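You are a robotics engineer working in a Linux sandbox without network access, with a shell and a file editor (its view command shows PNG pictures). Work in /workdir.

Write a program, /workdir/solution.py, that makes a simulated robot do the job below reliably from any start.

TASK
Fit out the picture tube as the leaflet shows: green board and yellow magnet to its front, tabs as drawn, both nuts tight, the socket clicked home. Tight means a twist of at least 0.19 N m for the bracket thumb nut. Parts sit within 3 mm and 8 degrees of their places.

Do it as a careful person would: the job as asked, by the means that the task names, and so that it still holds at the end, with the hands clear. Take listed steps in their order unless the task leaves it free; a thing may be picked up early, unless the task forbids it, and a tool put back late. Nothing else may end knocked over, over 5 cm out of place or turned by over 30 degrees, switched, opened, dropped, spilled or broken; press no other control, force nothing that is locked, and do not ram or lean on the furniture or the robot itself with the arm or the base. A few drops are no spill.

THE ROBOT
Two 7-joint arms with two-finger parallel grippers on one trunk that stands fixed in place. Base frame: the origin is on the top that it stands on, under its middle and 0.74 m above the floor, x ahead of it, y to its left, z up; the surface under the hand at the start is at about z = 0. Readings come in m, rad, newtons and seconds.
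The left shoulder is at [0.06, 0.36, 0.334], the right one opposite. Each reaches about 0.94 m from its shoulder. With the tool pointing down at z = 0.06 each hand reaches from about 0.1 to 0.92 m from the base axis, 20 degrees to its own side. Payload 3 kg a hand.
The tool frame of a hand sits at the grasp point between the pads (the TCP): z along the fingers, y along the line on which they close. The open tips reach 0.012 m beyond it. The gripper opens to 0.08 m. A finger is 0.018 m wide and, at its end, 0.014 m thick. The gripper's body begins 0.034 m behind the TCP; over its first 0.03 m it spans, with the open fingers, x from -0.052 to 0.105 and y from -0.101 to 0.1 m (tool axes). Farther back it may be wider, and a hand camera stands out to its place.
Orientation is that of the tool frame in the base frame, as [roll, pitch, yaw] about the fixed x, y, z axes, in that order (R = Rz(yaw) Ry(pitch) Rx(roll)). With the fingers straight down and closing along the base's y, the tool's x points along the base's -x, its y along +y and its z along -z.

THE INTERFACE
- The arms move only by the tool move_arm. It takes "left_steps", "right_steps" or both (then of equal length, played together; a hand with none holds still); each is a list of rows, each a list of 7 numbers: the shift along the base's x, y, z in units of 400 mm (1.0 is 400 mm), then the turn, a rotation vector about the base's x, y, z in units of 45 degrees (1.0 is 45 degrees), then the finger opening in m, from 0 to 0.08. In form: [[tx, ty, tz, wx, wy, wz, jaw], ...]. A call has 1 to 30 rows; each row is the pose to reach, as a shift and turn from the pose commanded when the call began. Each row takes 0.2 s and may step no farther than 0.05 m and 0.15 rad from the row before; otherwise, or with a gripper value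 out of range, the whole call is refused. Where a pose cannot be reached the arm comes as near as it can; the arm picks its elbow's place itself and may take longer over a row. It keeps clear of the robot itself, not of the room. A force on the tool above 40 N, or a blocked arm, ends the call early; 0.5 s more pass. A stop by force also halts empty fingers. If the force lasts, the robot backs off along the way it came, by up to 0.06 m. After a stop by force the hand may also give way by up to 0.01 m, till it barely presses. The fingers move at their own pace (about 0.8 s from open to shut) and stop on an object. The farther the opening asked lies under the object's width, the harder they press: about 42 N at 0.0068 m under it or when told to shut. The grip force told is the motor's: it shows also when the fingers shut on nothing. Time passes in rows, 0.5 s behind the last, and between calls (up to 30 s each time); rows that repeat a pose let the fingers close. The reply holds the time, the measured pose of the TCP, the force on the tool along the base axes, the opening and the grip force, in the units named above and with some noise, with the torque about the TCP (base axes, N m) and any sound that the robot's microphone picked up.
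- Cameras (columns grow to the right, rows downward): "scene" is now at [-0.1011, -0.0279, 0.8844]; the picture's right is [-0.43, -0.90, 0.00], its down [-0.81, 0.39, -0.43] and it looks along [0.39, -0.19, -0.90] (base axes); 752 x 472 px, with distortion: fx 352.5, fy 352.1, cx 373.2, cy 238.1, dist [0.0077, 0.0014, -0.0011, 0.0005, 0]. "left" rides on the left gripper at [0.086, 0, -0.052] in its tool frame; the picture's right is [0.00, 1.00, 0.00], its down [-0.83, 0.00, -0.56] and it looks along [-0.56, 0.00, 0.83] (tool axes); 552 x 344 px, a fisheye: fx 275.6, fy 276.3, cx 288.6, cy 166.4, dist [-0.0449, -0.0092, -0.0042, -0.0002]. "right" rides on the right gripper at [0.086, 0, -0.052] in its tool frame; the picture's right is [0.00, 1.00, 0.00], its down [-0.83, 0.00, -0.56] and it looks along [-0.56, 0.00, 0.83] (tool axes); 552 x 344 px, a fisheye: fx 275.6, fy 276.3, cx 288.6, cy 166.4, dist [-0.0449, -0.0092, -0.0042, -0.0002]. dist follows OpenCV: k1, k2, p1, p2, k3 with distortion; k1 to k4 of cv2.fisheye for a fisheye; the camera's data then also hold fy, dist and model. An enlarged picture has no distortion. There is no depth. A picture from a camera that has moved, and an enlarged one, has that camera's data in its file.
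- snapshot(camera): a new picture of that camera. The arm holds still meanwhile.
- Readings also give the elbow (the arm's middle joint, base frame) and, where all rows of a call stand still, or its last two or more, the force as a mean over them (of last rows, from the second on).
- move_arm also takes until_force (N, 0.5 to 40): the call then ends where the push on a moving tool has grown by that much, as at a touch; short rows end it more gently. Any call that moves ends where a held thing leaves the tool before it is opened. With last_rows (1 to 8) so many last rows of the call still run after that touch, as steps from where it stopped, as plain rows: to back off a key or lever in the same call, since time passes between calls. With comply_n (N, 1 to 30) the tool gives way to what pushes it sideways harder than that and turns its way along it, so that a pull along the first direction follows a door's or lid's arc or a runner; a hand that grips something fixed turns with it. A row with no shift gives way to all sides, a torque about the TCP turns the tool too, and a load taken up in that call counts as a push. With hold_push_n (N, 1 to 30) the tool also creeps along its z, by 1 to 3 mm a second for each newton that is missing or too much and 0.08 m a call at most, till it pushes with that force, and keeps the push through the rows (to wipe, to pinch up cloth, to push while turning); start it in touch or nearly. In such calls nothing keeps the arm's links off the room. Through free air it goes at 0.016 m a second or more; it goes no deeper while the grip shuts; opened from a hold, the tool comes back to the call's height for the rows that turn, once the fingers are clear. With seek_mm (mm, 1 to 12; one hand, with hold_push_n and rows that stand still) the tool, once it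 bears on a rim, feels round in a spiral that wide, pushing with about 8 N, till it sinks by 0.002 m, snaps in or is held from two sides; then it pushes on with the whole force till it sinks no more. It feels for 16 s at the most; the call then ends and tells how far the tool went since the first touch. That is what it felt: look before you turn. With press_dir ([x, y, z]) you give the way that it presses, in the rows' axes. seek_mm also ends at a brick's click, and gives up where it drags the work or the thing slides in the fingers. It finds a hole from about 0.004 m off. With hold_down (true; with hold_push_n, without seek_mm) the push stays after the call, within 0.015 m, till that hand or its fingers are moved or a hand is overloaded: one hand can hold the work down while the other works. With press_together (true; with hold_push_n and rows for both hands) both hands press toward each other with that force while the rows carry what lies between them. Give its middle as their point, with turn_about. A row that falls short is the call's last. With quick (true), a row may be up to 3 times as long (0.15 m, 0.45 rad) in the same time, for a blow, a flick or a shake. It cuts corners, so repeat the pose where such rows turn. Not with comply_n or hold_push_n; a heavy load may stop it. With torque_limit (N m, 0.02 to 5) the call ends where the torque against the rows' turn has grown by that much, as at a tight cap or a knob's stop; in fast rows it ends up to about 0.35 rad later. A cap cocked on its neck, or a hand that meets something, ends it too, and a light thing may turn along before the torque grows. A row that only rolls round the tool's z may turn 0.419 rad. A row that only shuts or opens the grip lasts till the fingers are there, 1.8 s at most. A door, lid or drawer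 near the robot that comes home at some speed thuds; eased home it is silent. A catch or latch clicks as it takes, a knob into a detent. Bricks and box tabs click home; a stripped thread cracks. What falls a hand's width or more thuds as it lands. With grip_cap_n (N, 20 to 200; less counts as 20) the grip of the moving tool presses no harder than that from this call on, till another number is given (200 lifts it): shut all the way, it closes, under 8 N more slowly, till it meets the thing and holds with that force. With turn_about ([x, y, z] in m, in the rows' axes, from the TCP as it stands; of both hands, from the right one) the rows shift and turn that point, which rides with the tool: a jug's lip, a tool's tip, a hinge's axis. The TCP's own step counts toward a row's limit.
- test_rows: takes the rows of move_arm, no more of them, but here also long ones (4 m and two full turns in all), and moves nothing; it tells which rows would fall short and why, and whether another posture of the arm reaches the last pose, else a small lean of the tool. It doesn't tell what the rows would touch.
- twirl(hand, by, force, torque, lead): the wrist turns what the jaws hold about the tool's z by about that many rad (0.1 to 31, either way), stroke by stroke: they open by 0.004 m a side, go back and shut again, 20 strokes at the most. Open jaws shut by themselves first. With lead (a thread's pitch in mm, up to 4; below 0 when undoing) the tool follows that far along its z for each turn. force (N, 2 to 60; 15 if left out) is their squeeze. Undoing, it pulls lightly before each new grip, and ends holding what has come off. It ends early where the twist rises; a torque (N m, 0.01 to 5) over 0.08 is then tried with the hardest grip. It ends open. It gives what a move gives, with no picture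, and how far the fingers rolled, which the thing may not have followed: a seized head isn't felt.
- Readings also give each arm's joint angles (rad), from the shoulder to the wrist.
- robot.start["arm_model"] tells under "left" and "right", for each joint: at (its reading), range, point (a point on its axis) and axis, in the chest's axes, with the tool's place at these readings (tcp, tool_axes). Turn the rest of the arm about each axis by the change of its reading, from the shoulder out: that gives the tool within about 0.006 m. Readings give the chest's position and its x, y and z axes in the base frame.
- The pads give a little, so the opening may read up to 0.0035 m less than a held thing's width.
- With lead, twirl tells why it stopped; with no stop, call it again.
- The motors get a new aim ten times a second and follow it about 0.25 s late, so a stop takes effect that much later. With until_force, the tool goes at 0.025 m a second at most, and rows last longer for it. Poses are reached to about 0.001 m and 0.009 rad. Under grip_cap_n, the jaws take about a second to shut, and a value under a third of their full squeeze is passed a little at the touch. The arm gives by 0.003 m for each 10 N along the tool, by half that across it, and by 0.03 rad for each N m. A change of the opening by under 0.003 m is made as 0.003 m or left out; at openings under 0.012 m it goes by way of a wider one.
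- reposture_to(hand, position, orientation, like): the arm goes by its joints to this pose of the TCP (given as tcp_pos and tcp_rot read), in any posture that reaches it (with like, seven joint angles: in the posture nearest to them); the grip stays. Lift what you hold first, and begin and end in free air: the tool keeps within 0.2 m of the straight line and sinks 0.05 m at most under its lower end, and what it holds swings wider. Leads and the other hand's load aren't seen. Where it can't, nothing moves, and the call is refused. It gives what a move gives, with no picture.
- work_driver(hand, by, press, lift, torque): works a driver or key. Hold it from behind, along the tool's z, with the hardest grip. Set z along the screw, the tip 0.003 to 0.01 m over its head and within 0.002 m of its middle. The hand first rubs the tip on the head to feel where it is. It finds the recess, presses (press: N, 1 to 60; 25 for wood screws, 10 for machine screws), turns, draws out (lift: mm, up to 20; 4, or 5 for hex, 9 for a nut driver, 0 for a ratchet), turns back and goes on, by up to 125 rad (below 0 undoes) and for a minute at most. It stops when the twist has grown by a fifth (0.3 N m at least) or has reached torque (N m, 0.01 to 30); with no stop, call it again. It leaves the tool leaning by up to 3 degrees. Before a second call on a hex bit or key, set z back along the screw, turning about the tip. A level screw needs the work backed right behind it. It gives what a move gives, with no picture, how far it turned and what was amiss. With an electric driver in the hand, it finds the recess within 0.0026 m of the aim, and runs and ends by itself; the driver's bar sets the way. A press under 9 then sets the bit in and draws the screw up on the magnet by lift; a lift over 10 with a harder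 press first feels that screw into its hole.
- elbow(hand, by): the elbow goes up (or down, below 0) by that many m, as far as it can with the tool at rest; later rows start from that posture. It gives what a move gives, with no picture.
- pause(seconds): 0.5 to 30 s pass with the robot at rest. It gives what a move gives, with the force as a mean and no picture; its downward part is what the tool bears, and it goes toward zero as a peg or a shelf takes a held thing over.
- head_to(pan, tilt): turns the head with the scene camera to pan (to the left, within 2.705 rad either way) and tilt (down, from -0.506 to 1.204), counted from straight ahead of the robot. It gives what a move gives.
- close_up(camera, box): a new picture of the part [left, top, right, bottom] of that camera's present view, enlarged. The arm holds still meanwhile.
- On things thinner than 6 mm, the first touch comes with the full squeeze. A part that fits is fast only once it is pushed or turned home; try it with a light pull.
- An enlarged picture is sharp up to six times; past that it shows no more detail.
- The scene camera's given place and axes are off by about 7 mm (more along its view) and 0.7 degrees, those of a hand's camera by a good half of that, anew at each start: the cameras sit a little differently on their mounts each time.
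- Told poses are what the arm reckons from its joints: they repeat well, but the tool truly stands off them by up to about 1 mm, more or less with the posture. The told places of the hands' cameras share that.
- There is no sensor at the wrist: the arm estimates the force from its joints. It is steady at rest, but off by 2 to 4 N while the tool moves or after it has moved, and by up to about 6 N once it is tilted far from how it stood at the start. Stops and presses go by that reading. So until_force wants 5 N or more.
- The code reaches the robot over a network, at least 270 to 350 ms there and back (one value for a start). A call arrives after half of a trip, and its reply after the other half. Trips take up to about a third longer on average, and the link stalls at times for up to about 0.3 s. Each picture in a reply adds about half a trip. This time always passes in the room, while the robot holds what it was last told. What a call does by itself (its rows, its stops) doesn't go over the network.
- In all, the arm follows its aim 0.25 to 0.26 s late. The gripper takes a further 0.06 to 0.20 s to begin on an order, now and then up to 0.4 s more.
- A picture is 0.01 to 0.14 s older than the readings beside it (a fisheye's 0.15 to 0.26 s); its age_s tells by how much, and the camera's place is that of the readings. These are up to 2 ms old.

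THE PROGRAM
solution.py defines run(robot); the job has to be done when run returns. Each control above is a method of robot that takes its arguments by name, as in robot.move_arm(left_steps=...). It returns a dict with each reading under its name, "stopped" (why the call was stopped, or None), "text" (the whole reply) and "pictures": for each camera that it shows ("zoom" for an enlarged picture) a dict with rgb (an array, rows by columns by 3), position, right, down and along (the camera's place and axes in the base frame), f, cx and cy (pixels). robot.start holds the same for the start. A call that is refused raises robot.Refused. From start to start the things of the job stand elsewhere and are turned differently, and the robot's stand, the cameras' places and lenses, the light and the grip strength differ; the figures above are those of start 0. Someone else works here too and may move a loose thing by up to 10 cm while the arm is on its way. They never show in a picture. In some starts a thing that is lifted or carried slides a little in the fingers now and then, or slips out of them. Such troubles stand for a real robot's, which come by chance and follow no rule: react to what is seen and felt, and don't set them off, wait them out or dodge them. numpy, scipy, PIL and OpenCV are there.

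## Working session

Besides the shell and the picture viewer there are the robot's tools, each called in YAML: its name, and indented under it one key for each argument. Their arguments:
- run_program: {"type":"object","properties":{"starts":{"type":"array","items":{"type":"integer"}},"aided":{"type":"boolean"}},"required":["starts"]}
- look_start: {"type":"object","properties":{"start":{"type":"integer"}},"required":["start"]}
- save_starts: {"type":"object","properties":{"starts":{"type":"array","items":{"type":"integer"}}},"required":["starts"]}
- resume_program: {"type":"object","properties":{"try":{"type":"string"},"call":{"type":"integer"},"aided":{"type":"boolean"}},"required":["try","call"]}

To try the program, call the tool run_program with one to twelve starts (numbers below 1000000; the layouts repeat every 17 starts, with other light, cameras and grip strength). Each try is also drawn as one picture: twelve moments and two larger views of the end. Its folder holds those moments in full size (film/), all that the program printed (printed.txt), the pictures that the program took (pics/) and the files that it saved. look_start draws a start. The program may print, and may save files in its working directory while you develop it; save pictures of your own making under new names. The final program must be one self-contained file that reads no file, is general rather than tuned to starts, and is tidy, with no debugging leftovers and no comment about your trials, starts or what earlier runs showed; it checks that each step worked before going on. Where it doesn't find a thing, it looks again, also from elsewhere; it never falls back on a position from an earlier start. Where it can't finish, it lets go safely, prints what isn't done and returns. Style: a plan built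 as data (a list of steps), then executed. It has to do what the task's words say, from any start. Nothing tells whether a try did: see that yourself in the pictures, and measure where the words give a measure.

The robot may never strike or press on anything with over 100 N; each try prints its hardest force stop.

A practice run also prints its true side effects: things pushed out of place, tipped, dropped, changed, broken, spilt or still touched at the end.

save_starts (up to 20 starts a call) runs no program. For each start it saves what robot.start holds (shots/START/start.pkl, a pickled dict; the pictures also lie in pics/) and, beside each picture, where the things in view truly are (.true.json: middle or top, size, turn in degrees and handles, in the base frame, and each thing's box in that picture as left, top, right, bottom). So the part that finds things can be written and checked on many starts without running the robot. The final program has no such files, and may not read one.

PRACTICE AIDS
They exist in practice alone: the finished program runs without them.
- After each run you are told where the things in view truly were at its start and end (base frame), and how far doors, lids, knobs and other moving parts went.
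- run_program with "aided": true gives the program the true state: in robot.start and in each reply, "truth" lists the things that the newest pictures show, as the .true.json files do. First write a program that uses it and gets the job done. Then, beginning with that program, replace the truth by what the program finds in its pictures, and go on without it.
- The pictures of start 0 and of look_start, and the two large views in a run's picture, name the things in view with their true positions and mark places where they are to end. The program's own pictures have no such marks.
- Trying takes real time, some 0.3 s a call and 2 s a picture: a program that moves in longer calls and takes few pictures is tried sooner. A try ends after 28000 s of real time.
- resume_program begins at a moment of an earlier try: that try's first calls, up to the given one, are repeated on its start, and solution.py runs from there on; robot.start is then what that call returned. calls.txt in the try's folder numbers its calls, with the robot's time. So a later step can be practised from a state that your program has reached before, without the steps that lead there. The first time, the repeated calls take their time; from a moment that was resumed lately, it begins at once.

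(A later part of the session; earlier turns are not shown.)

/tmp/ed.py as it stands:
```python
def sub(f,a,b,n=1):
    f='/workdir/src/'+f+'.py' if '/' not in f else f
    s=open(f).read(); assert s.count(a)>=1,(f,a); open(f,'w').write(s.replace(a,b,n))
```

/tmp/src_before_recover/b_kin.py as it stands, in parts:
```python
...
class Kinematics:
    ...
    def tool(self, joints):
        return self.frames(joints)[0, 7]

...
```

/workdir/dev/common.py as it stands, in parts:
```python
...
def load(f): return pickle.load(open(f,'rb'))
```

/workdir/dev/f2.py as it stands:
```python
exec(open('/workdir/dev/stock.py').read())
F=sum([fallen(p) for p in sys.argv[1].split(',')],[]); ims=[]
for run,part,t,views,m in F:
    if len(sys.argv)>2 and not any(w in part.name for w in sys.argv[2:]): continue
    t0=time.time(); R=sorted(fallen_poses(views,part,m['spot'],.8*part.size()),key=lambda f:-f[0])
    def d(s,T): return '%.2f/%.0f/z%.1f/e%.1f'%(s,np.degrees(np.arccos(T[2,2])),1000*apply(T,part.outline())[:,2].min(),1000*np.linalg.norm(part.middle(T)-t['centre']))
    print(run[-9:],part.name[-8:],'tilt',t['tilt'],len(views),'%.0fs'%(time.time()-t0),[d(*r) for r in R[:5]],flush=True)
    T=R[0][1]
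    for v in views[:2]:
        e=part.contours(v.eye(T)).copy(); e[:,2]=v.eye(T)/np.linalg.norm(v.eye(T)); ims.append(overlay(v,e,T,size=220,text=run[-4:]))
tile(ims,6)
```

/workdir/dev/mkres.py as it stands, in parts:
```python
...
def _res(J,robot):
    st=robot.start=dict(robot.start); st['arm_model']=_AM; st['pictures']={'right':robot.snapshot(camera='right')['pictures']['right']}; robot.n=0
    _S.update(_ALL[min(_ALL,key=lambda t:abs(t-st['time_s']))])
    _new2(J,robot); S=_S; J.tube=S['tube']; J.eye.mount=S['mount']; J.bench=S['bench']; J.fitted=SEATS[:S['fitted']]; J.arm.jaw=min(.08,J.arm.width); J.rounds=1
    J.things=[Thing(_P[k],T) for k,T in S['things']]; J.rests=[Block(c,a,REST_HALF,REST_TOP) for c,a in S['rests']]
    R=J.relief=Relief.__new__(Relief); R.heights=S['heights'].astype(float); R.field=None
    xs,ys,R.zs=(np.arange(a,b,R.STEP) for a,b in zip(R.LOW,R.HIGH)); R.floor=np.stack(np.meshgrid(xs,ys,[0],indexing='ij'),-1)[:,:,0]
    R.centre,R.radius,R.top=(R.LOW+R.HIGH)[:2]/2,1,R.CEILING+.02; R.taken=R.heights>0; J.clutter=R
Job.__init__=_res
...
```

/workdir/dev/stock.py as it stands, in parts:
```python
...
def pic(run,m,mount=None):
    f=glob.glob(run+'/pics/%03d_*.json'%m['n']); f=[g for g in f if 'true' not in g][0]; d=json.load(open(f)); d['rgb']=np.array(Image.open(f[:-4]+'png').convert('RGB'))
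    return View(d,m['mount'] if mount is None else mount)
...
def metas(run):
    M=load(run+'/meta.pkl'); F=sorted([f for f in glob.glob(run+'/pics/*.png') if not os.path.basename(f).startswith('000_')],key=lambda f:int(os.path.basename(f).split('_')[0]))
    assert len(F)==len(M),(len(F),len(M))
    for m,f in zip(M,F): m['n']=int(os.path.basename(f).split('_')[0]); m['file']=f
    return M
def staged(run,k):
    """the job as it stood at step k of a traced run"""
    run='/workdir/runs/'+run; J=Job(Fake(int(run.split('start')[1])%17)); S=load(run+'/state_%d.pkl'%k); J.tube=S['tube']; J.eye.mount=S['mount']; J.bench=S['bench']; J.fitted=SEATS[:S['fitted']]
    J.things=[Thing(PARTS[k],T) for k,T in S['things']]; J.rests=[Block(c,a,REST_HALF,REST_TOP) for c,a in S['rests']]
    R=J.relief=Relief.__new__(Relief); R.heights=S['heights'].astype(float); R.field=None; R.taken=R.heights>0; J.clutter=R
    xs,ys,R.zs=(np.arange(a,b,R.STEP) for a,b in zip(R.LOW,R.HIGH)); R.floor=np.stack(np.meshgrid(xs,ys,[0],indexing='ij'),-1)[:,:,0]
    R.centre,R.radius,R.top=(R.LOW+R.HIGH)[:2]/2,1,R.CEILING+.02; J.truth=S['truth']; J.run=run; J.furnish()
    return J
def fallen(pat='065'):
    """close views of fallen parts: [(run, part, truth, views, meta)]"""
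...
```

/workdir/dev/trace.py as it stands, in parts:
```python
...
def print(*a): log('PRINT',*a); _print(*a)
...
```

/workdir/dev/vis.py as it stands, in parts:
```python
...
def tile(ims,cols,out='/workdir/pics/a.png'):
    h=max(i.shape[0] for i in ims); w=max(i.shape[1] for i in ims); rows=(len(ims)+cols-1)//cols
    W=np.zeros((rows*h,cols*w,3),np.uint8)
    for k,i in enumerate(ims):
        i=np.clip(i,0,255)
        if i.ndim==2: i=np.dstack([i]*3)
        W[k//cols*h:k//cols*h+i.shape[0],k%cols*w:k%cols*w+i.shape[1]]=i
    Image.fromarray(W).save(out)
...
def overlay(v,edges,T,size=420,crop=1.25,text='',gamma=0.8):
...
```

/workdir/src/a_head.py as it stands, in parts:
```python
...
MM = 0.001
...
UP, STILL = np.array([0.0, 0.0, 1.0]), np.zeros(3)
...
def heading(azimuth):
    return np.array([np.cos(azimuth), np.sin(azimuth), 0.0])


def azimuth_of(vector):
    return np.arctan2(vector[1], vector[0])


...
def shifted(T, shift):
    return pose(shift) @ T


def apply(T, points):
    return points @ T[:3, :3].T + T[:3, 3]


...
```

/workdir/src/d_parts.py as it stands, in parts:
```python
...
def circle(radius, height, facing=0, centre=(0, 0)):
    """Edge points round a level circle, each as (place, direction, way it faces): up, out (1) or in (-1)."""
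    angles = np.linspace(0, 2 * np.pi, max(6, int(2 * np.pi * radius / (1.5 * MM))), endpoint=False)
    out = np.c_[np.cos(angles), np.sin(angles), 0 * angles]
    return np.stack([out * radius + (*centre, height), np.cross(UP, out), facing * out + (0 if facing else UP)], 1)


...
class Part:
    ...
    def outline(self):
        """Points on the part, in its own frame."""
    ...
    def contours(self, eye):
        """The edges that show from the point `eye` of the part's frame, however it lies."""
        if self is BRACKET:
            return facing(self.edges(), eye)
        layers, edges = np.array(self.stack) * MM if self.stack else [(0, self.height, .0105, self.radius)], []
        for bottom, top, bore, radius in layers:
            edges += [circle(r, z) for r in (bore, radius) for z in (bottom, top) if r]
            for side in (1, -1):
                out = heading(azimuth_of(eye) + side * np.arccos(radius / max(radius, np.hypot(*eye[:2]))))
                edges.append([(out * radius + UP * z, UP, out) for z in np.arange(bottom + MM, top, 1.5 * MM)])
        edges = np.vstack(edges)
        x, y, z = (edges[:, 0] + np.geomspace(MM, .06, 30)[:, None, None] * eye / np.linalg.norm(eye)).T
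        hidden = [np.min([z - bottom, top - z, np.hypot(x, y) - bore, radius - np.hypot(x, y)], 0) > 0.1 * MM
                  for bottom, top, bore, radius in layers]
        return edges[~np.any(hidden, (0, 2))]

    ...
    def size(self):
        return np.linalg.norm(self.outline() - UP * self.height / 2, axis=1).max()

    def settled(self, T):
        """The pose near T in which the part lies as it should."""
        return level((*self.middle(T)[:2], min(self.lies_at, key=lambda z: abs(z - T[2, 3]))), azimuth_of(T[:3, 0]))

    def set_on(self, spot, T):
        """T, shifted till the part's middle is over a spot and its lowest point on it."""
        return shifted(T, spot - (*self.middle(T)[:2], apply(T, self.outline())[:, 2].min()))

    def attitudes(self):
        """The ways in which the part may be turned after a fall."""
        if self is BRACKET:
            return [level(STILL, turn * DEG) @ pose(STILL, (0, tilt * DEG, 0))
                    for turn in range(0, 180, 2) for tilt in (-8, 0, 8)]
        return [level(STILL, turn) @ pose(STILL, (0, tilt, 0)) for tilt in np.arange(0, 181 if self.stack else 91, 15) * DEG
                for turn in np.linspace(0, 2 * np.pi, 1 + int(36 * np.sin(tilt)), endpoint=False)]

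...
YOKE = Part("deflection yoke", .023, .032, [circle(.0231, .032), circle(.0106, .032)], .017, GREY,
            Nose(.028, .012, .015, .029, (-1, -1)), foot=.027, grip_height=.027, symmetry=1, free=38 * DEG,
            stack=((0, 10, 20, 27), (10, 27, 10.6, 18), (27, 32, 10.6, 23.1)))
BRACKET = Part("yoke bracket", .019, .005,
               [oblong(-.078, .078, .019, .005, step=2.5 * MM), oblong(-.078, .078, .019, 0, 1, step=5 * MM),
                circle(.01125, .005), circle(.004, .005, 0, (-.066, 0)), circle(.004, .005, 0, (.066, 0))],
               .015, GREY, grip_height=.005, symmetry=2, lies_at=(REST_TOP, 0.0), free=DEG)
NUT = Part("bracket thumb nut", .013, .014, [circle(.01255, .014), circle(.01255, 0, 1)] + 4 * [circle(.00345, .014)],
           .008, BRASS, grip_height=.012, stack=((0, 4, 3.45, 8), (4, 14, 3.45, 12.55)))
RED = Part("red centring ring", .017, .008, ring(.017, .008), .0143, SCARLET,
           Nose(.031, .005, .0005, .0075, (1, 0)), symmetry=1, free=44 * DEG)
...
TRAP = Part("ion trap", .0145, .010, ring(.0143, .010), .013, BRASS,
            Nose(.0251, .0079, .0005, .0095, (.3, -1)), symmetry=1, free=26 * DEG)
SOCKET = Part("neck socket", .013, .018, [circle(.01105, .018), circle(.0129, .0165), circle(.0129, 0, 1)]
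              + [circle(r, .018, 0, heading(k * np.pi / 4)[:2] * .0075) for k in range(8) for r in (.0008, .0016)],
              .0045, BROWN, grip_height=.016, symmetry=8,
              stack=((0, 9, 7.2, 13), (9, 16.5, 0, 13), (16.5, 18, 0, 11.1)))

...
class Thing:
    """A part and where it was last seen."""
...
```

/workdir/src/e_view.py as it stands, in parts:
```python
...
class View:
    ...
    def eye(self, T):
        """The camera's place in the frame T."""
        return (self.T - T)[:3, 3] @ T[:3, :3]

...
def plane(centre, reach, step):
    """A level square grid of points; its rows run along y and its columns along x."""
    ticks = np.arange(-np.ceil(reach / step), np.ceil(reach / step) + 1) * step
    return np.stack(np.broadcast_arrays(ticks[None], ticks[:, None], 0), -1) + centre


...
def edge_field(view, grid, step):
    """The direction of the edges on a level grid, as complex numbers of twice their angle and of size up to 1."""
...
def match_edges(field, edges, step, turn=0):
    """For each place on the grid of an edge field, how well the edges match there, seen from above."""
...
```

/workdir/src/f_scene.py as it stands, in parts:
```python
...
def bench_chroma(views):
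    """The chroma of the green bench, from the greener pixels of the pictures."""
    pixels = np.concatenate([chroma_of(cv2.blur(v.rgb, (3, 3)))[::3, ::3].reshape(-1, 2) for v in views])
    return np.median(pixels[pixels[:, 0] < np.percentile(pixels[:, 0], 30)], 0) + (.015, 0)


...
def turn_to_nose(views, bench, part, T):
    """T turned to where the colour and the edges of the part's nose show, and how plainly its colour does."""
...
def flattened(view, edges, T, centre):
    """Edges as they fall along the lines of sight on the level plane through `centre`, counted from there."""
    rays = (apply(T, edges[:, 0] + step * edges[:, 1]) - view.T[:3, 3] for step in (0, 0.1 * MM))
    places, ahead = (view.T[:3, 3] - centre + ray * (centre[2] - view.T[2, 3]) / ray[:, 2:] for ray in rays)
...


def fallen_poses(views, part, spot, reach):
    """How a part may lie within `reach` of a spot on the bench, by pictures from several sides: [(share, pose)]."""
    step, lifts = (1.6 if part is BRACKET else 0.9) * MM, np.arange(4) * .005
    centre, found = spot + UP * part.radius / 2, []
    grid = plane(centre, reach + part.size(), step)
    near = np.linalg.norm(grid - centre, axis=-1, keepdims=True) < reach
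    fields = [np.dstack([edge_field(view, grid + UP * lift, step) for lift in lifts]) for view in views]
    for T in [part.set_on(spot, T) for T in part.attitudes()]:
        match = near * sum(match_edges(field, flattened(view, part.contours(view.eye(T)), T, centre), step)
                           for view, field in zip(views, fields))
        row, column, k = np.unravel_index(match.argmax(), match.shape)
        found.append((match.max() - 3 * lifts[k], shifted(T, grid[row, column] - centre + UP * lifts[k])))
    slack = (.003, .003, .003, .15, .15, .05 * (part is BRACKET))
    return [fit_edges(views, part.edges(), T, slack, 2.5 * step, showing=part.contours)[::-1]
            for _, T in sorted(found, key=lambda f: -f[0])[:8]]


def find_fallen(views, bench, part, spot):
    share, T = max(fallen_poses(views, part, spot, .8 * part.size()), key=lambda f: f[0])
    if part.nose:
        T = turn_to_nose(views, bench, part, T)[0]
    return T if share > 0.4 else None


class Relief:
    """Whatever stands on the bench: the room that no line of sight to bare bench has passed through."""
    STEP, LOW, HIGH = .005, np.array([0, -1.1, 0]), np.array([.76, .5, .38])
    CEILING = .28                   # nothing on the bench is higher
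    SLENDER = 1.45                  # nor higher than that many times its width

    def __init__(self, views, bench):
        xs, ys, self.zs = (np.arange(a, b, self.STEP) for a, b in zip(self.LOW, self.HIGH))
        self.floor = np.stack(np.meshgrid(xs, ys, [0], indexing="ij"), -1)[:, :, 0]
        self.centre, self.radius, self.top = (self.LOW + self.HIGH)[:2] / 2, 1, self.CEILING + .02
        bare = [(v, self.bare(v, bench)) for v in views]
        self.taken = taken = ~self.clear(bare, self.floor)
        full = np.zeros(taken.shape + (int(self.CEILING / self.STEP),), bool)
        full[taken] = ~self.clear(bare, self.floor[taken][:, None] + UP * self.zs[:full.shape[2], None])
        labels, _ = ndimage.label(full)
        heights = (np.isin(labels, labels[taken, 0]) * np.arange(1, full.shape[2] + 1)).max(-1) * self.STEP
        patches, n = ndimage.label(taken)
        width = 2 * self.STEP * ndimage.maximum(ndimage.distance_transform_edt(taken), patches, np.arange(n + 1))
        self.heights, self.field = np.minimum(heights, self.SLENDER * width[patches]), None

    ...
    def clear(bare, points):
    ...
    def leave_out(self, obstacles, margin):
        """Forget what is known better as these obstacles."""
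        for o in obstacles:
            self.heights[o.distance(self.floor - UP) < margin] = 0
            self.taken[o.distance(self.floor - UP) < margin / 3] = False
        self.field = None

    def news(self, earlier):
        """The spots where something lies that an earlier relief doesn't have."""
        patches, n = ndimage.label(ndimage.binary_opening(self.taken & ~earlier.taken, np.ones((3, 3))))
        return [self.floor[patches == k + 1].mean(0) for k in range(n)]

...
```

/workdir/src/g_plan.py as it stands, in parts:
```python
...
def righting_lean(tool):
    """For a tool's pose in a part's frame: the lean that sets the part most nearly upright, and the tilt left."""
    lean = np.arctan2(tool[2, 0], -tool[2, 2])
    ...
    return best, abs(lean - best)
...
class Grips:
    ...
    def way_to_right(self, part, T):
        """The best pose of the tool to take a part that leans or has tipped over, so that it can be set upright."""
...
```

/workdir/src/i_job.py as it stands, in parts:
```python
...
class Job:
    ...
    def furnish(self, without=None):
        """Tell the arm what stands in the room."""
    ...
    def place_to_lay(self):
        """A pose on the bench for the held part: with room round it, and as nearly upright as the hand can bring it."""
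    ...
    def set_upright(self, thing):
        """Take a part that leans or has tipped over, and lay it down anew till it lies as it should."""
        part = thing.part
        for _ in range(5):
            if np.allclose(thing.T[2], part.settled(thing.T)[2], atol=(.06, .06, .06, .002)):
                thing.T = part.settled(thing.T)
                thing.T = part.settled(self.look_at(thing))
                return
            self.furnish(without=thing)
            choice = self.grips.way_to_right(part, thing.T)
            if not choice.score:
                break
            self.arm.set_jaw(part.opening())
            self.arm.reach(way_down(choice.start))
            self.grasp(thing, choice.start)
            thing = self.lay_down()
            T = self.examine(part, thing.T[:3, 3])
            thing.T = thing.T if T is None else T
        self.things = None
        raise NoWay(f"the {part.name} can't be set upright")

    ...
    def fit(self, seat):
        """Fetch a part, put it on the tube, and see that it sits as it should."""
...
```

View /workdir/pics/a.png

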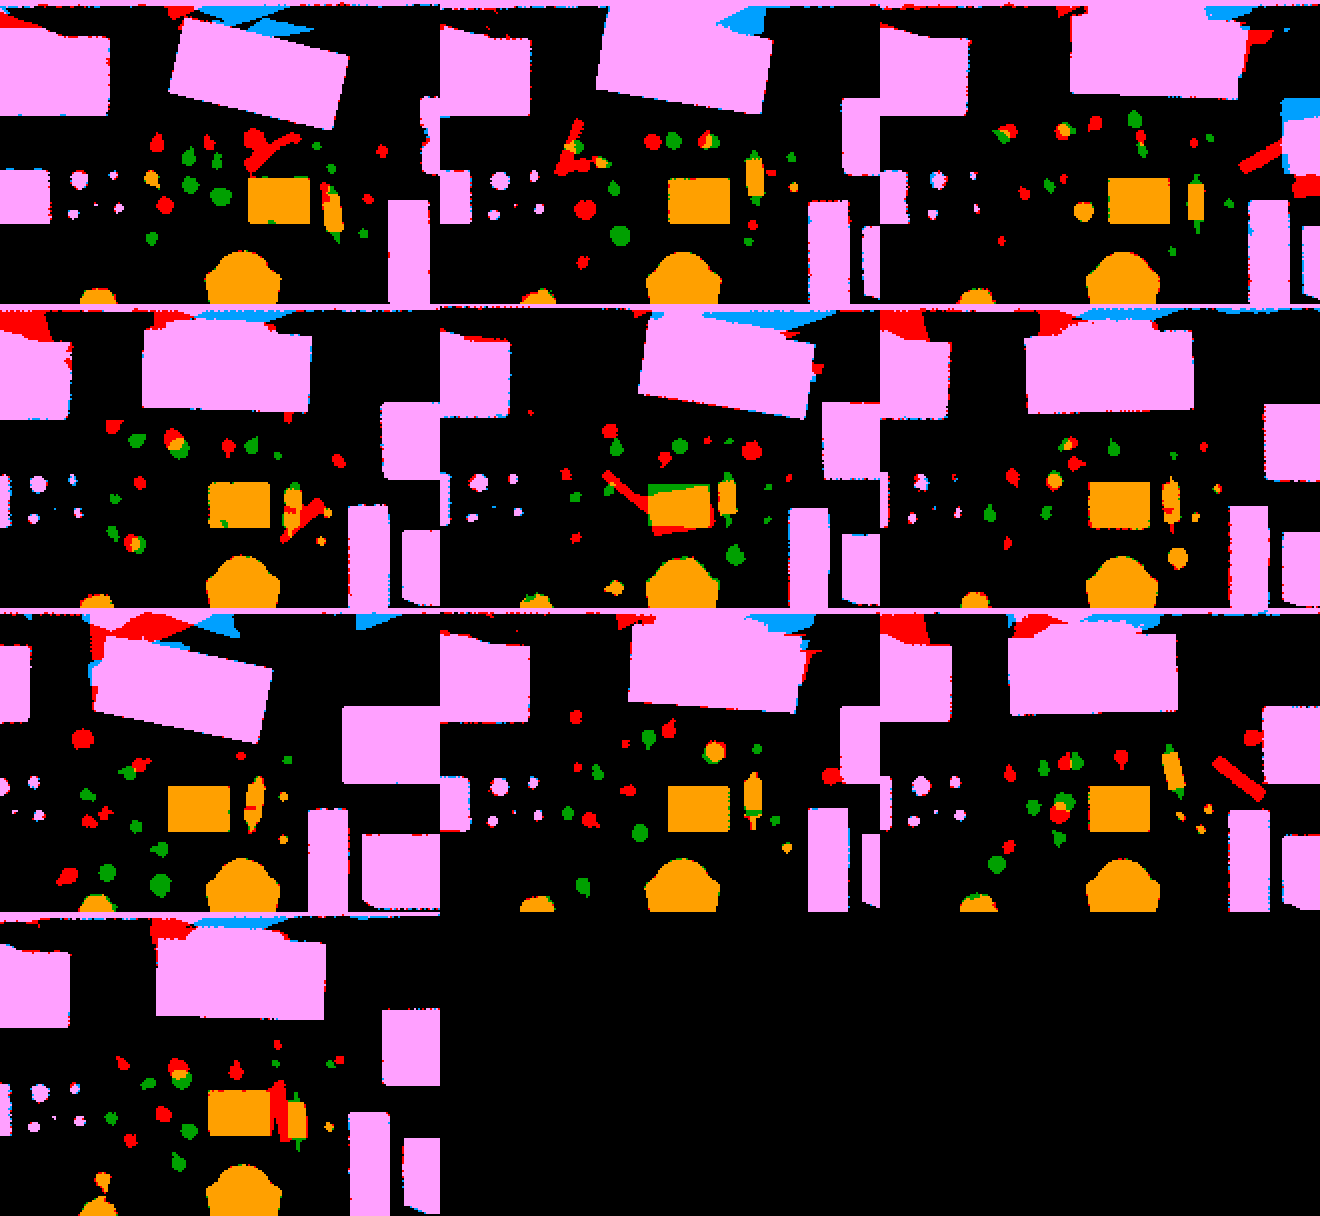

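```bash
cd /workdir; python3 - <<'E'
exec(open('/tmp/ed.py').read())
sub('/workdir/dev/stock.py',"    assert len(F)==len(M)","    F=F[1:] if len(F)==len(M)+1 else F\n    assert len(F)==len(M)")
E
OMP_NUM_THREADS=1 python3 dev/f2.py 066,067,068,069,070
```

```text
Traceback (most recent call last):
  File "/workdir/dev/f2.py", line 2, in <module>
    F=sum([fallen(p) for p in sys.argv[1].split(',')],[]); ims=[]
           ~~~~~~^^^
  File "<string>", line 62, in fallen
  File "<string>", line 46, in metas
AssertionError: (39, 37)
```

```bash
cd /workdir; ls runs/067_start1014/pics | grep png | tr '\n' ' '; grep -n "REFUSED\|PRINT\|Trace" runs/067_start1014/log.txt | head -5; python3 -c "
import pickle; M=pickle.load(open('runs/067_start1014/meta.pkl','rb')); print([(m['n'],m['who'][:4]) for m in M])"
```

```text
197_right.png 198_right.png 203_right.png 204_zoom.png 206_right.png 207_zoom.png 209_right.png 210_zoom.png 212_right.png 213_zoom.png 215_right.png 216_zoom.png 219_right.png 220_zoom.png 223_right.png 225_right.png 227_right.png 230_right.png 236_zoom.png 238_zoom.png 243_zoom.png 247_zoom.png 250_zoom.png 253_zoom.png 256_zoom.png 258_zoom.png 260_zoom.png 264_zoom.png 266_zoom.png 269_zoom.png 271_zoom.png 273_zoom.png 276_zoom.png 278_zoom.png 281_zoom.png 285_zoom.png 288_zoom.png 291_zoom.png 294_zoom.png 300:PRINT The picture tube is fitted out.
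[(5, 'look'), (6, 'look'), (8, 'look'), (9, 'look'), (11, 'look'), (12, 'look'), (14, 'look'), (15, 'look'), (17, 'look'), (18, 'look'), (21, 'look'), (22, 'look'), (24, 'look'), (26, 'look'), (28, 'look'), (31, 'look'), (36, 'view'), (38, 'view'), (43, 'view'), (46, 'view'), (49, 'view'), (52, 'view'), (55, 'view'), (57, 'view'), (59, 'view'), (62, 'view'), (64, 'view'), (67, 'view'), (69, 'view'), (71, 'view'), (74, 'view'), (76, 'view'), (78, 'view'), (82, 'view'), (85, 'view'), (88, 'view'), (91, 'view')]
```

```bash
cd /workdir; python3 - <<'E'
exec(open('/tmp/ed.py').read())
sub('/workdir/dev/stock.py',"F=F[1:] if len(F)==len(M)+1 else F","F=F[-len(M):]")
E
OMP_NUM_THREADS=1 python3 dev/f2.py 066,067,068,069,070
```

```text
start1003 humb nut tilt 0 3 14s ['0.64/2/z-0.9/e0.6', '0.63/1/z-0.9/e0.7', '0.63/2/z-1.0/e0.7', '0.62/1/z-0.7/e0.7', '0.52/4/z-0.4/e1.2']
start1003  bracket tilt 4 3 27s ['0.77/4/z-1.6/e2.1', '0.77/4/z-1.5/e2.1', '0.77/4/z-1.6/e2.1', '0.77/4/z-1.5/e2.1', '0.77/4/z-1.5/e2.1']
start1014 humb nut tilt 0 3 7s ['0.63/1/z-0.5/e0.4', '0.62/2/z-0.7/e0.6', '0.62/2/z-0.6/e0.5', '0.62/2/z-0.5/e0.4', '0.61/2/z-0.4/e0.4']
start1014 k socket tilt 90 3 9s ['0.46/89/z-0.6/e1.2', '0.46/89/z-0.6/e1.2', '0.38/88/z-1.0/e1.6', '0.25/15/z-0.4/e1.5', '0.25/62/z-0.8/e2.1']
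start1014  bracket tilt 16 3 19s ['0.60/14/z-0.0/e1.0', '0.60/14/z-0.0/e1.0', '0.60/14/z-0.3/e1.0', '0.60/14/z-0.2/e1.0', '0.60/14/z-0.3/e1.0']
start1014 ing ring tilt 180 3 8s ['0.50/0/z-1.0/e7.7', '0.30/17/z-6.7/e7.9', '0.28/19/z-7.0/e8.3', '0.24/12/z-0.8/e9.1', '0.24/12/z-1.7/e8.9']
start1014 ion yoke tilt 0 3 20s ['0.38/0/z-0.3/e1.5', '0.27/16/z-4.2/e4.1', '0.27/17/z-5.0/e4.8', '0.26/14/z-3.9/e4.7', '0.25/17/z-3.2/e5.1']
start1014 ion ring tilt 0 3 6s ['0.46/3/z-1.0/e1.4', '0.45/1/z-0.1/e1.5', '0.45/0/z0.0/e1.5', '0.34/6/z-1.1/e1.5', '0.33/6/z-1.3/e1.3']
start1014 ing ring tilt 0 3 12s ['0.45/3/z-1.2/e5.9', '0.39/4/z-2.1/e5.9', '0.26/13/z-3.7/e6.9', '0.26/15/z-4.5/e7.7', '0.25/16/z-4.4/e6.8']
start1015 ion yoke tilt 0 3 26s ['0.31/2/z-0.1/e1.1', '0.30/6/z-0.8/e3.1', '0.28/13/z-3.2/e3.6', '0.27/8/z-1.1/e3.8', '0.26/12/z-4.0/e3.3']
start1015  bracket tilt 5 3 19s ['0.74/5/z0.6/e0.5', '0.74/5/z0.6/e0.5', '0.74/5/z0.6/e0.5', '0.74/5/z0.6/e0.5', '0.74/5/z0.6/e0.5']
start1015 ion trap tilt 0 3 6s ['0.49/4/z-0.4/e5.0', '0.46/4/z-0.9/e5.1', '0.46/5/z-1.2/e5.2', '0.45/4/z-0.2/e5.4', '0.38/5/z-0.0/e6.0']
start1001 humb nut tilt 0 3 6s ['0.61/2/z-0.8/e1.0', '0.61/1/z-0.8/e1.1', '0.61/2/z-0.9/e1.1', '0.60/1/z-0.8/e1.3', '0.60/2/z-0.8/e1.2']
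start1001 humb nut tilt 180 3 8s ['0.63/179/z-1.1/e1.2', '0.38/2/z-3.6/e3.4', '0.36/166/z-0.4/e2.6', '0.35/162/z-0.3/e3.2', '0.34/166/z-0.4/e2.7']
start1001  bracket tilt 8 3 24s ['0.70/8/z-1.6/e1.3', '0.70/8/z-1.6/e1.3', '0.70/8/z-1.6/e1.3', '0.70/8/z-1.6/e1.3', '0.70/8/z-1.6/e1.3']
start1001 ion ring tilt 0 3 10s ['0.62/1/z-1.3/e1.6', '0.62/1/z-1.3/e1.6', '0.61/1/z-1.3/e1.6', '0.61/1/z-1.3/e1.6', '0.61/1/z-1.3/e1.6']
start1001 ing ring tilt 0 3 13s ['0.54/1/z-1.3/e8.6', '0.30/17/z-6.4/e9.2', '0.27/14/z-4.7/e8.2', '0.25/12/z-0.8/e9.5', '0.25/13/z-2.7/e9.0']
0_start50 humb nut tilt 0 3 9s ['0.60/1/z0.1/e1.2', '0.60/2/z-0.0/e1.3', '0.58/2/z-0.2/e1.3', '0.57/2/z0.1/e1.2', '0.57/2/z0.0/e1.2']
0_start50  bracket tilt 16 3 25s ['0.77/15/z-2.5/e2.8', '0.77/15/z-2.5/e2.8', '0.77/15/z-2.5/e2.8', '0.77/15/z-2.5/e2.8', '0.77/15/z-2.5/e2.7']
0_start50 ion trap tilt 0 3 7s ['0.50/3/z-1.8/e6.0', '0.31/19/z-1.3/e9.6', '0.29/14/z0.3/e9.4', '0.28/11/z-0.1/e11.0', '0.27/19/z-2.3/e8.3']
```

View /workdir/pics/a.png

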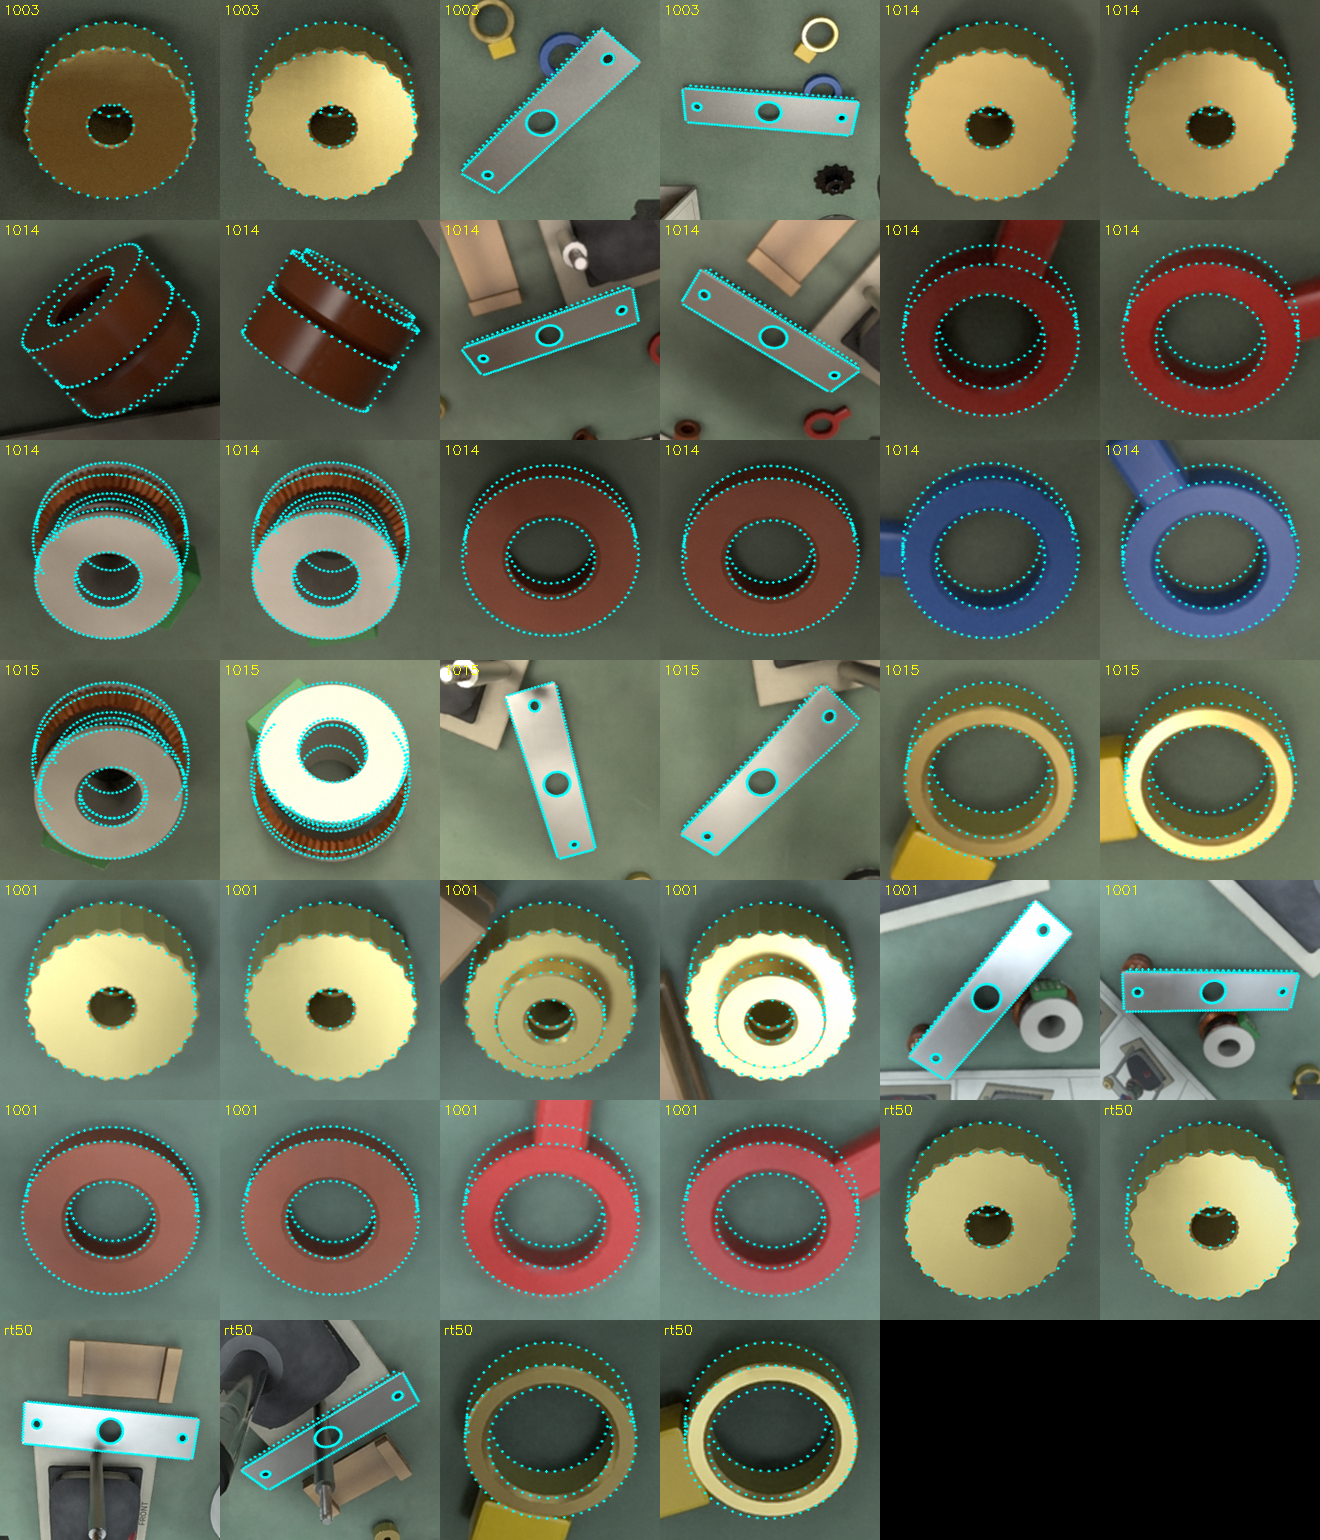

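```bash
cd /workdir; python3 - <<'E'
exec(open('/tmp/ed.py').read())
sub('d_parts','''        layers, edges = np.array(self.stack) * MM if self.stack else [(0, self.height, .0105, self.radius)], []
        for bottom, top, bore, radius in layers:
            edges += [circle(r, z) for r in (bore, radius) for z in (bottom, top) if r]
            for side in (1, -1):
                out = heading(azimuth_of(eye) + side * np.arccos(radius / max(radius, np.hypot(*eye[:2]))))
                edges.append([(out * radius + UP * z, UP, out) for z in np.arange(bottom + MM, top, 1.5 * MM)])
''','''        layers = np.array(self.stack) * MM if self.stack else [(0, self.height, .0108, self.radius)]
        rims = [rim for layer in layers for rim in product(layer[2:], layer[:2])]
        edges = [circle(*rim) for rim in rims if rim[0] and rims.count(rim) == 1]
        for (bottom, top, _, radius), side in product(layers, (1, -1)):
            out = heading(azimuth_of(eye) + side * np.arccos(radius / max(radius, np.hypot(*eye[:2]))))
            edges.append([(out * radius + UP * z, UP, out) for z in np.arange(bottom + MM, top, 1.5 * MM)])
''')
sub('d_parts',"((0, 10, 20, 27), (10, 27, 10.6, 18), (27, 32, 10.6, 23.1))","((0, 3, 10.6, 27), (3, 29, 10.6, 16), (29, 32, 10.6, 23.1))")
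sub('d_parts',"((0, 9, 7.2, 13), (9, 16.5, 0, 13), (16.5, 18, 0, 11.1))","((0, 8.3, 7.2, 13), (8.3, 10, 0, 12), (10, 16.5, 0, 13), (16.5, 18, 0, 11.1))")
E
cat > dev/f3.py <<'E'
exec(open('/workdir/dev/stock.py').read())
F=fallen('067')+fallen('068')[:1]; ims=[]
for run,part,t,views,m in F:
    if part is YOKE:
        T=max(fallen_poses(views,part,m['spot'],.8*part.size()),key=lambda f:f[0])[1]
        for v in views:
            e=part.contours(v.eye(T)).copy(); e[:,2]=v.eye(T)/np.linalg.norm(v.eye(T)); ims.append(overlay(v,e[::2],T,size=400,text=run[-4:]))
run='/workdir/runs/067_start1014'; M=metas(run); J=staged('065_start1014',4); old=J.relief.heights>0
V=[pic(run,m) for m in M if m['who']=='look_round']; R=Relief(V,bench_chroma([v for v in V if v.bend is None]))
im=np.dstack([R.taken*255,old*0,old*255]).astype(np.uint8)[::-1,::-1][30:110,150:230]
ims[-1]=cv2.resize(im.copy(),None,fx=5,fy=5,interpolation=cv2.INTER_NEAREST)
tile(ims,3)
E
OMP_NUM_THREADS=1 python3 dev/f3.py & OMP_NUM_THREADS=1 python3 - <<'E'
exec(open('/workdir/dev/stock.py').read())
for run,part,t,views,m in fallen('067'):
    if part is BRACKET: continue
    print(part.name,t['tilt'],[(p.name[-6:],)+(lambda s,T:('%.2f/%.0f'%(s,np.degrees(np.arccos(T[2,2]))),))(*max(fallen_poses(views,p,m['spot'],.8*p.size()),key=lambda f:f[0])) for p in (NUT,SOCKET,TRAP,RED,YOKE)],flush=True)
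E
wait
```

```text
bracket thumb nut 0 [('mb nut', '0.62/1'), ('socket', '0.27/175'), ('n trap', '0.21/14'), ('g ring', '0.17/17'), ('n yoke', '0.08/179')]
neck socket 90 [('mb nut', '0.39/85'), ('socket', '0.39/91'), ('n trap', '0.30/59'), ('g ring', '0.34/91'), ('n yoke', '0.18/89')]
red centring ring 180 [('mb nut', '0.28/20'), ('socket', '0.27/161'), ('n trap', '0.23/22'), ('g ring', '0.46/0'), ('n yoke', '0.11/165')]
deflection yoke 0 [('mb nut', '0.28/61'), ('socket', '0.25/123'), ('n trap', '0.27/76'), ('g ring', '0.20/29'), ('n yoke', '0.47/1')]
rubber cushion ring 0 [('mb nut', '0.24/62'), ('socket', '0.23/158'), ('n trap', '0.20/3'), ('g ring', '0.23/4'), ('n yoke', '0.14/166')]
blue centring ring 0 [('mb nut', '0.26/59'), ('socket', '0.26/162'), ('n trap', '0.23/17'), ('g ring', '0.44/2'), ('n yoke', '0.10/165')]
```

View /workdir/pics/a.png

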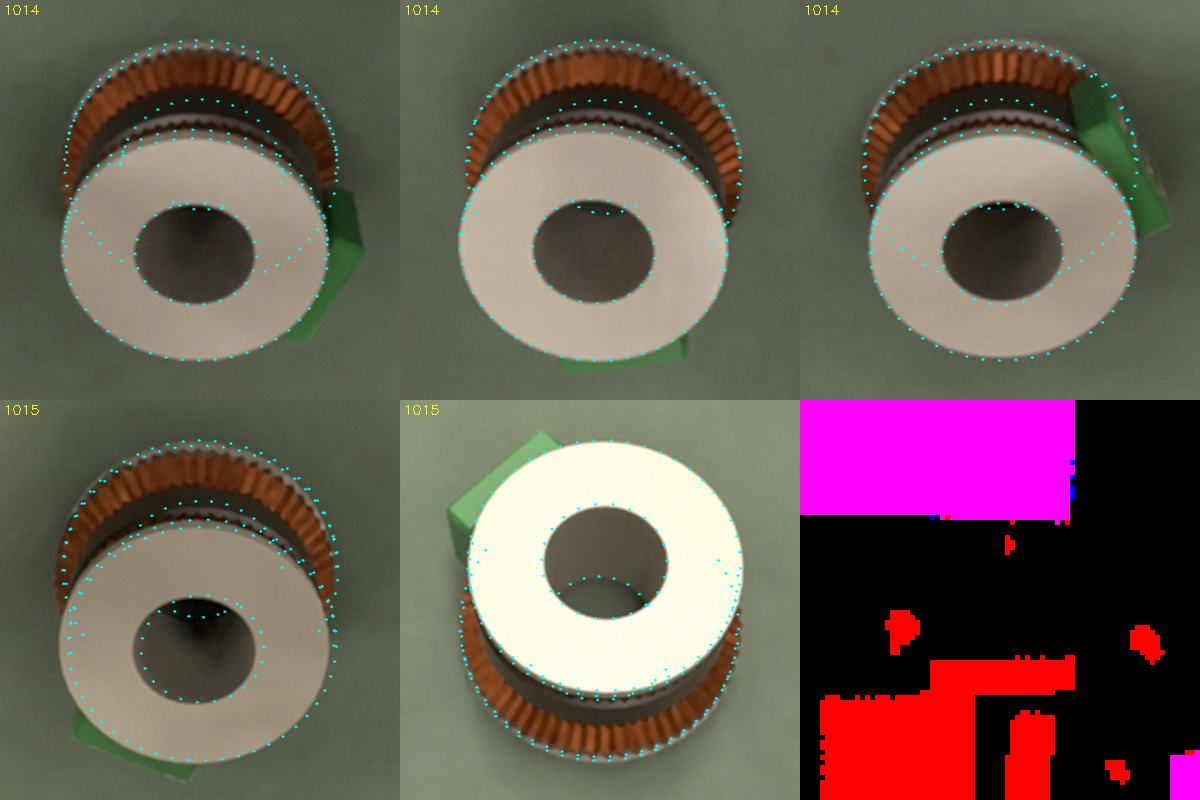

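```bash
cd /workdir; python3 - <<'E'
exec(open('/tmp/ed.py').read())
sub('d_parts',"np.geomspace(MM, .06, 30)[:, None, None]","np.arange(MM, 2 * self.radius, 1.5 * MM)[:, None, None]")
sub('d_parts',"((0, 8.3, 7.2, 13), (8.3, 10, 0, 12), (10, 16.5, 0, 13), (16.5, 18, 0, 11.1))","((0, 8.8, 7.2, 13), (8.8, 16.5, 0, 12.9), (16.5, 18, 0, 11.1))")
sub('f_scene',"        self.taken = taken = ~self.clear(bare, self.floor)\n","        taken, self.filled = (~self.clear(bare, self.floor + UP * z) for z in (0, .007))\n")
sub('f_scene',"self.taken[o.distance","self.filled[o.distance")
sub('f_scene',"self.taken & ~earlier.taken, np.ones((3, 3))","self.filled & ~earlier.filled, np.ones((2, 2))")
s=open('src/f_scene.py').read(); a=s.index('def fallen_poses'); b=s.index('class Relief')
s=s[:a]+'''def find_fallen(views, bench, part, spot):
    """How a part lies near a spot on the bench, whichever way up, by pictures from several sides: its pose, or None."""
    step, lifts = (1.6 if part is BRACKET else 0.9) * MM, np.arange(4) * .005
    centre, found = spot + UP * part.radius / 2, []
    grid = plane(centre, 1.8 * part.size(), step)
    near = np.linalg.norm(grid - centre, axis=-1, keepdims=True) < 0.8 * part.size()
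    fields = [np.dstack([edge_field(view, grid + UP * lift, step) for lift in lifts]) for view in views]
    for T in [part.set_on(spot, T) for T in part.attitudes()]:
        match = near * sum(match_edges(field, flattened(view, part.contours(view.eye(T)), T, centre), step)
                           for view, field in zip(views, fields))
        row, column, k = np.unravel_index(match.argmax(), match.shape)
        found.append((match.max() - 3 * lifts[k], shifted(T, grid[row, column] - centre + UP * lifts[k])))
    slack = (.003, .003, .003, .15, .15, .05 * (part is BRACKET))
    T, share = max((fit_edges(views, part.edges(), T, slack, 2.5 * step, showing=part.contours)
                    for _, T in sorted(found, key=lambda f: -f[0])[:8]), key=lambda fit: fit[1])
    if share < 0.33:
        return None
    return turn_to_nose(views, bench, part, T)[0] if part.nose else T


'''+s[b:]
open('src/f_scene.py','w').write(s)
sub('i_job',"if np.allclose(thing.T[2], part.settled(thing.T)[2], atol=(.06, .06, .06, .002)):","if abs(apply(thing.T - part.settled(thing.T), part.outline())[:, 2]).max() < .004:")
sub('/workdir/dev/mkres.py',"R.taken=R.heights>0","R.filled=R.heights>0")
sub('/workdir/dev/stock.py',"R.taken=R.heights>0","R.filled=R.heights>0",5)
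E
cat > dev/f2.py <<'E'
exec(open('/workdir/dev/stock.py').read())
_f=fit_edges; SH=[]
def fit_edges(*a,**k):
    r=_f(*a,**k); SH.append(r[1]); return r
for run,part,t,views,m in sum([fallen(p) for p in sys.argv[1].split(',')],[]):
    t0=time.time(); SH.clear(); T=find_fallen(views,m['bench'],part,m['spot'])
    if T is None: print(run[-9:],part.name,'NONE',max(SH)); continue
    J=staged('065_'+run.split('_')[1],4); S=load(sorted(glob.glob(run+'/stock*.pkl'))[-1]); J.things=[Thing(PARTS[k],X) for k,X in S['things'] if np.linalg.norm(X[:2,3]-T[:2,3])>.02]; J.tube=S['tube']; J.furnish()
    dev=abs(apply(T - part.settled(T), part.outline())[:, 2]).max(); msg=''
    if dev>.004:
        c=J.grips.way_to_right(part,T); msg='right %.4f'%c.score
        if c.score:
            J.held,J.tool=part,np.linalg.inv(T)@c.start; L=J.place_to_lay()
            msg+=' lean %.0f on %s left %.0f laid tilt %.0f low %.1f'%(np.degrees(np.arctan2(c.start[2,0],-c.start[2,2])),J.tool[:3,3]*1000,np.degrees(righting_lean(J.tool)[1]),np.degrees(np.arccos(L[2,2])),1000*apply(L,part.outline())[:,2].min())
    print(run[-9:],part.name[-8:],'tilt',t['tilt'],'%.2f/%.0f dev %.1f'%(max(SH),np.degrees(np.arccos(T[2,2])),dev*1000),msg,'%.0fs'%(time.time()-t0),flush=True)
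E
export OMP_NUM_THREADS=1; python3 dev/f2.py 066,067,068 > /tmp/a.txt 2>&1 & python3 dev/f2.py 069,070; wait; cat /tmp/a.txt; tail -n 5 /tmp/simA.txt
```

```text
start1001 humb nut tilt 0 0.62/1 dev 0.8  9s
start1001 humb nut tilt 180 0.62/179 dev 15.0 right 0.0005 lean 35 on [ 0.959 -1.212 -2.011] left 121 laid tilt 121 low 0.0 12s
start1001  bracket tilt 8 0.70/8 dev 15.6 right 0.0000 29s
start1001 ion ring tilt 0 0.62/1 dev 1.2  7s
start1001 ing ring tilt 0 0.52/1 dev 1.3  10s
0_start50 humb nut tilt 0 0.60/1 dev 0.4  9s
0_start50  bracket tilt 16 0.77/15 dev 11.3 right 0.0000 21s
0_start50 ion trap tilt 0 0.49/2 dev 1.4  5s
start1003 humb nut tilt 0 0.63/1 dev 0.7  8s
start1003  bracket tilt 4 0.77/4 dev 9.4 right 0.1026 lean 5 on [-0.026  0.137  8.814] left 0 laid tilt 2 low 2.7 28s
start1014 humb nut tilt 0 0.62/1 dev 0.4  11s
start1014 k socket tilt 90 0.47/90 dev 25.6 right 0.0019 lean -25 on [-2.719  0.434 14.808] left 90 laid tilt 90 low -0.0 13s
start1014  bracket tilt 16 0.60/14 dev 10.8 right 0.0377 lean 5 on [-65.71    0.763   7.979] left 0 laid tilt 14 low 0.2 29s
start1014 ing ring tilt 180 0.46/0 dev 0.8  7s
start1014 ion yoke tilt 0 0.49/1 dev 0.4  18s
start1014 ion ring tilt 0 0.43/3 dev 1.4  6s
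start1014 ing ring tilt 0 0.44/2 dev 0.7  8s
start1015 ion yoke tilt 0 0.37/5 dev 3.5  18s
start1015  bracket tilt 5 0.74/5 dev 11.2 right 0.0984 lean 5 on [-0.409 -0.231  7.963] left 0 laid tilt 4 low 3.7 19s
start1015 ion trap tilt 0 0.49/3 dev 2.0  7s
12 n=11 L=5.8 bad=0 16s ['ring L0.8 x0.05 z0.18'] []
13 n=0 L=0.0 bad=0 55s [] ["the arm can't get there", "the arm can't get there", "the arm can't get there", 'GAVE UP']
14 n=12 L=6.2 bad=0 26s ['nut L1.1 x0.23 z0.36'] []
15 n=11 L=5.8 bad=0 20s ['brac L1.1 x0.12 z0.31'] []
16 n=11 L=5.7 bad=0 16s [] []
```

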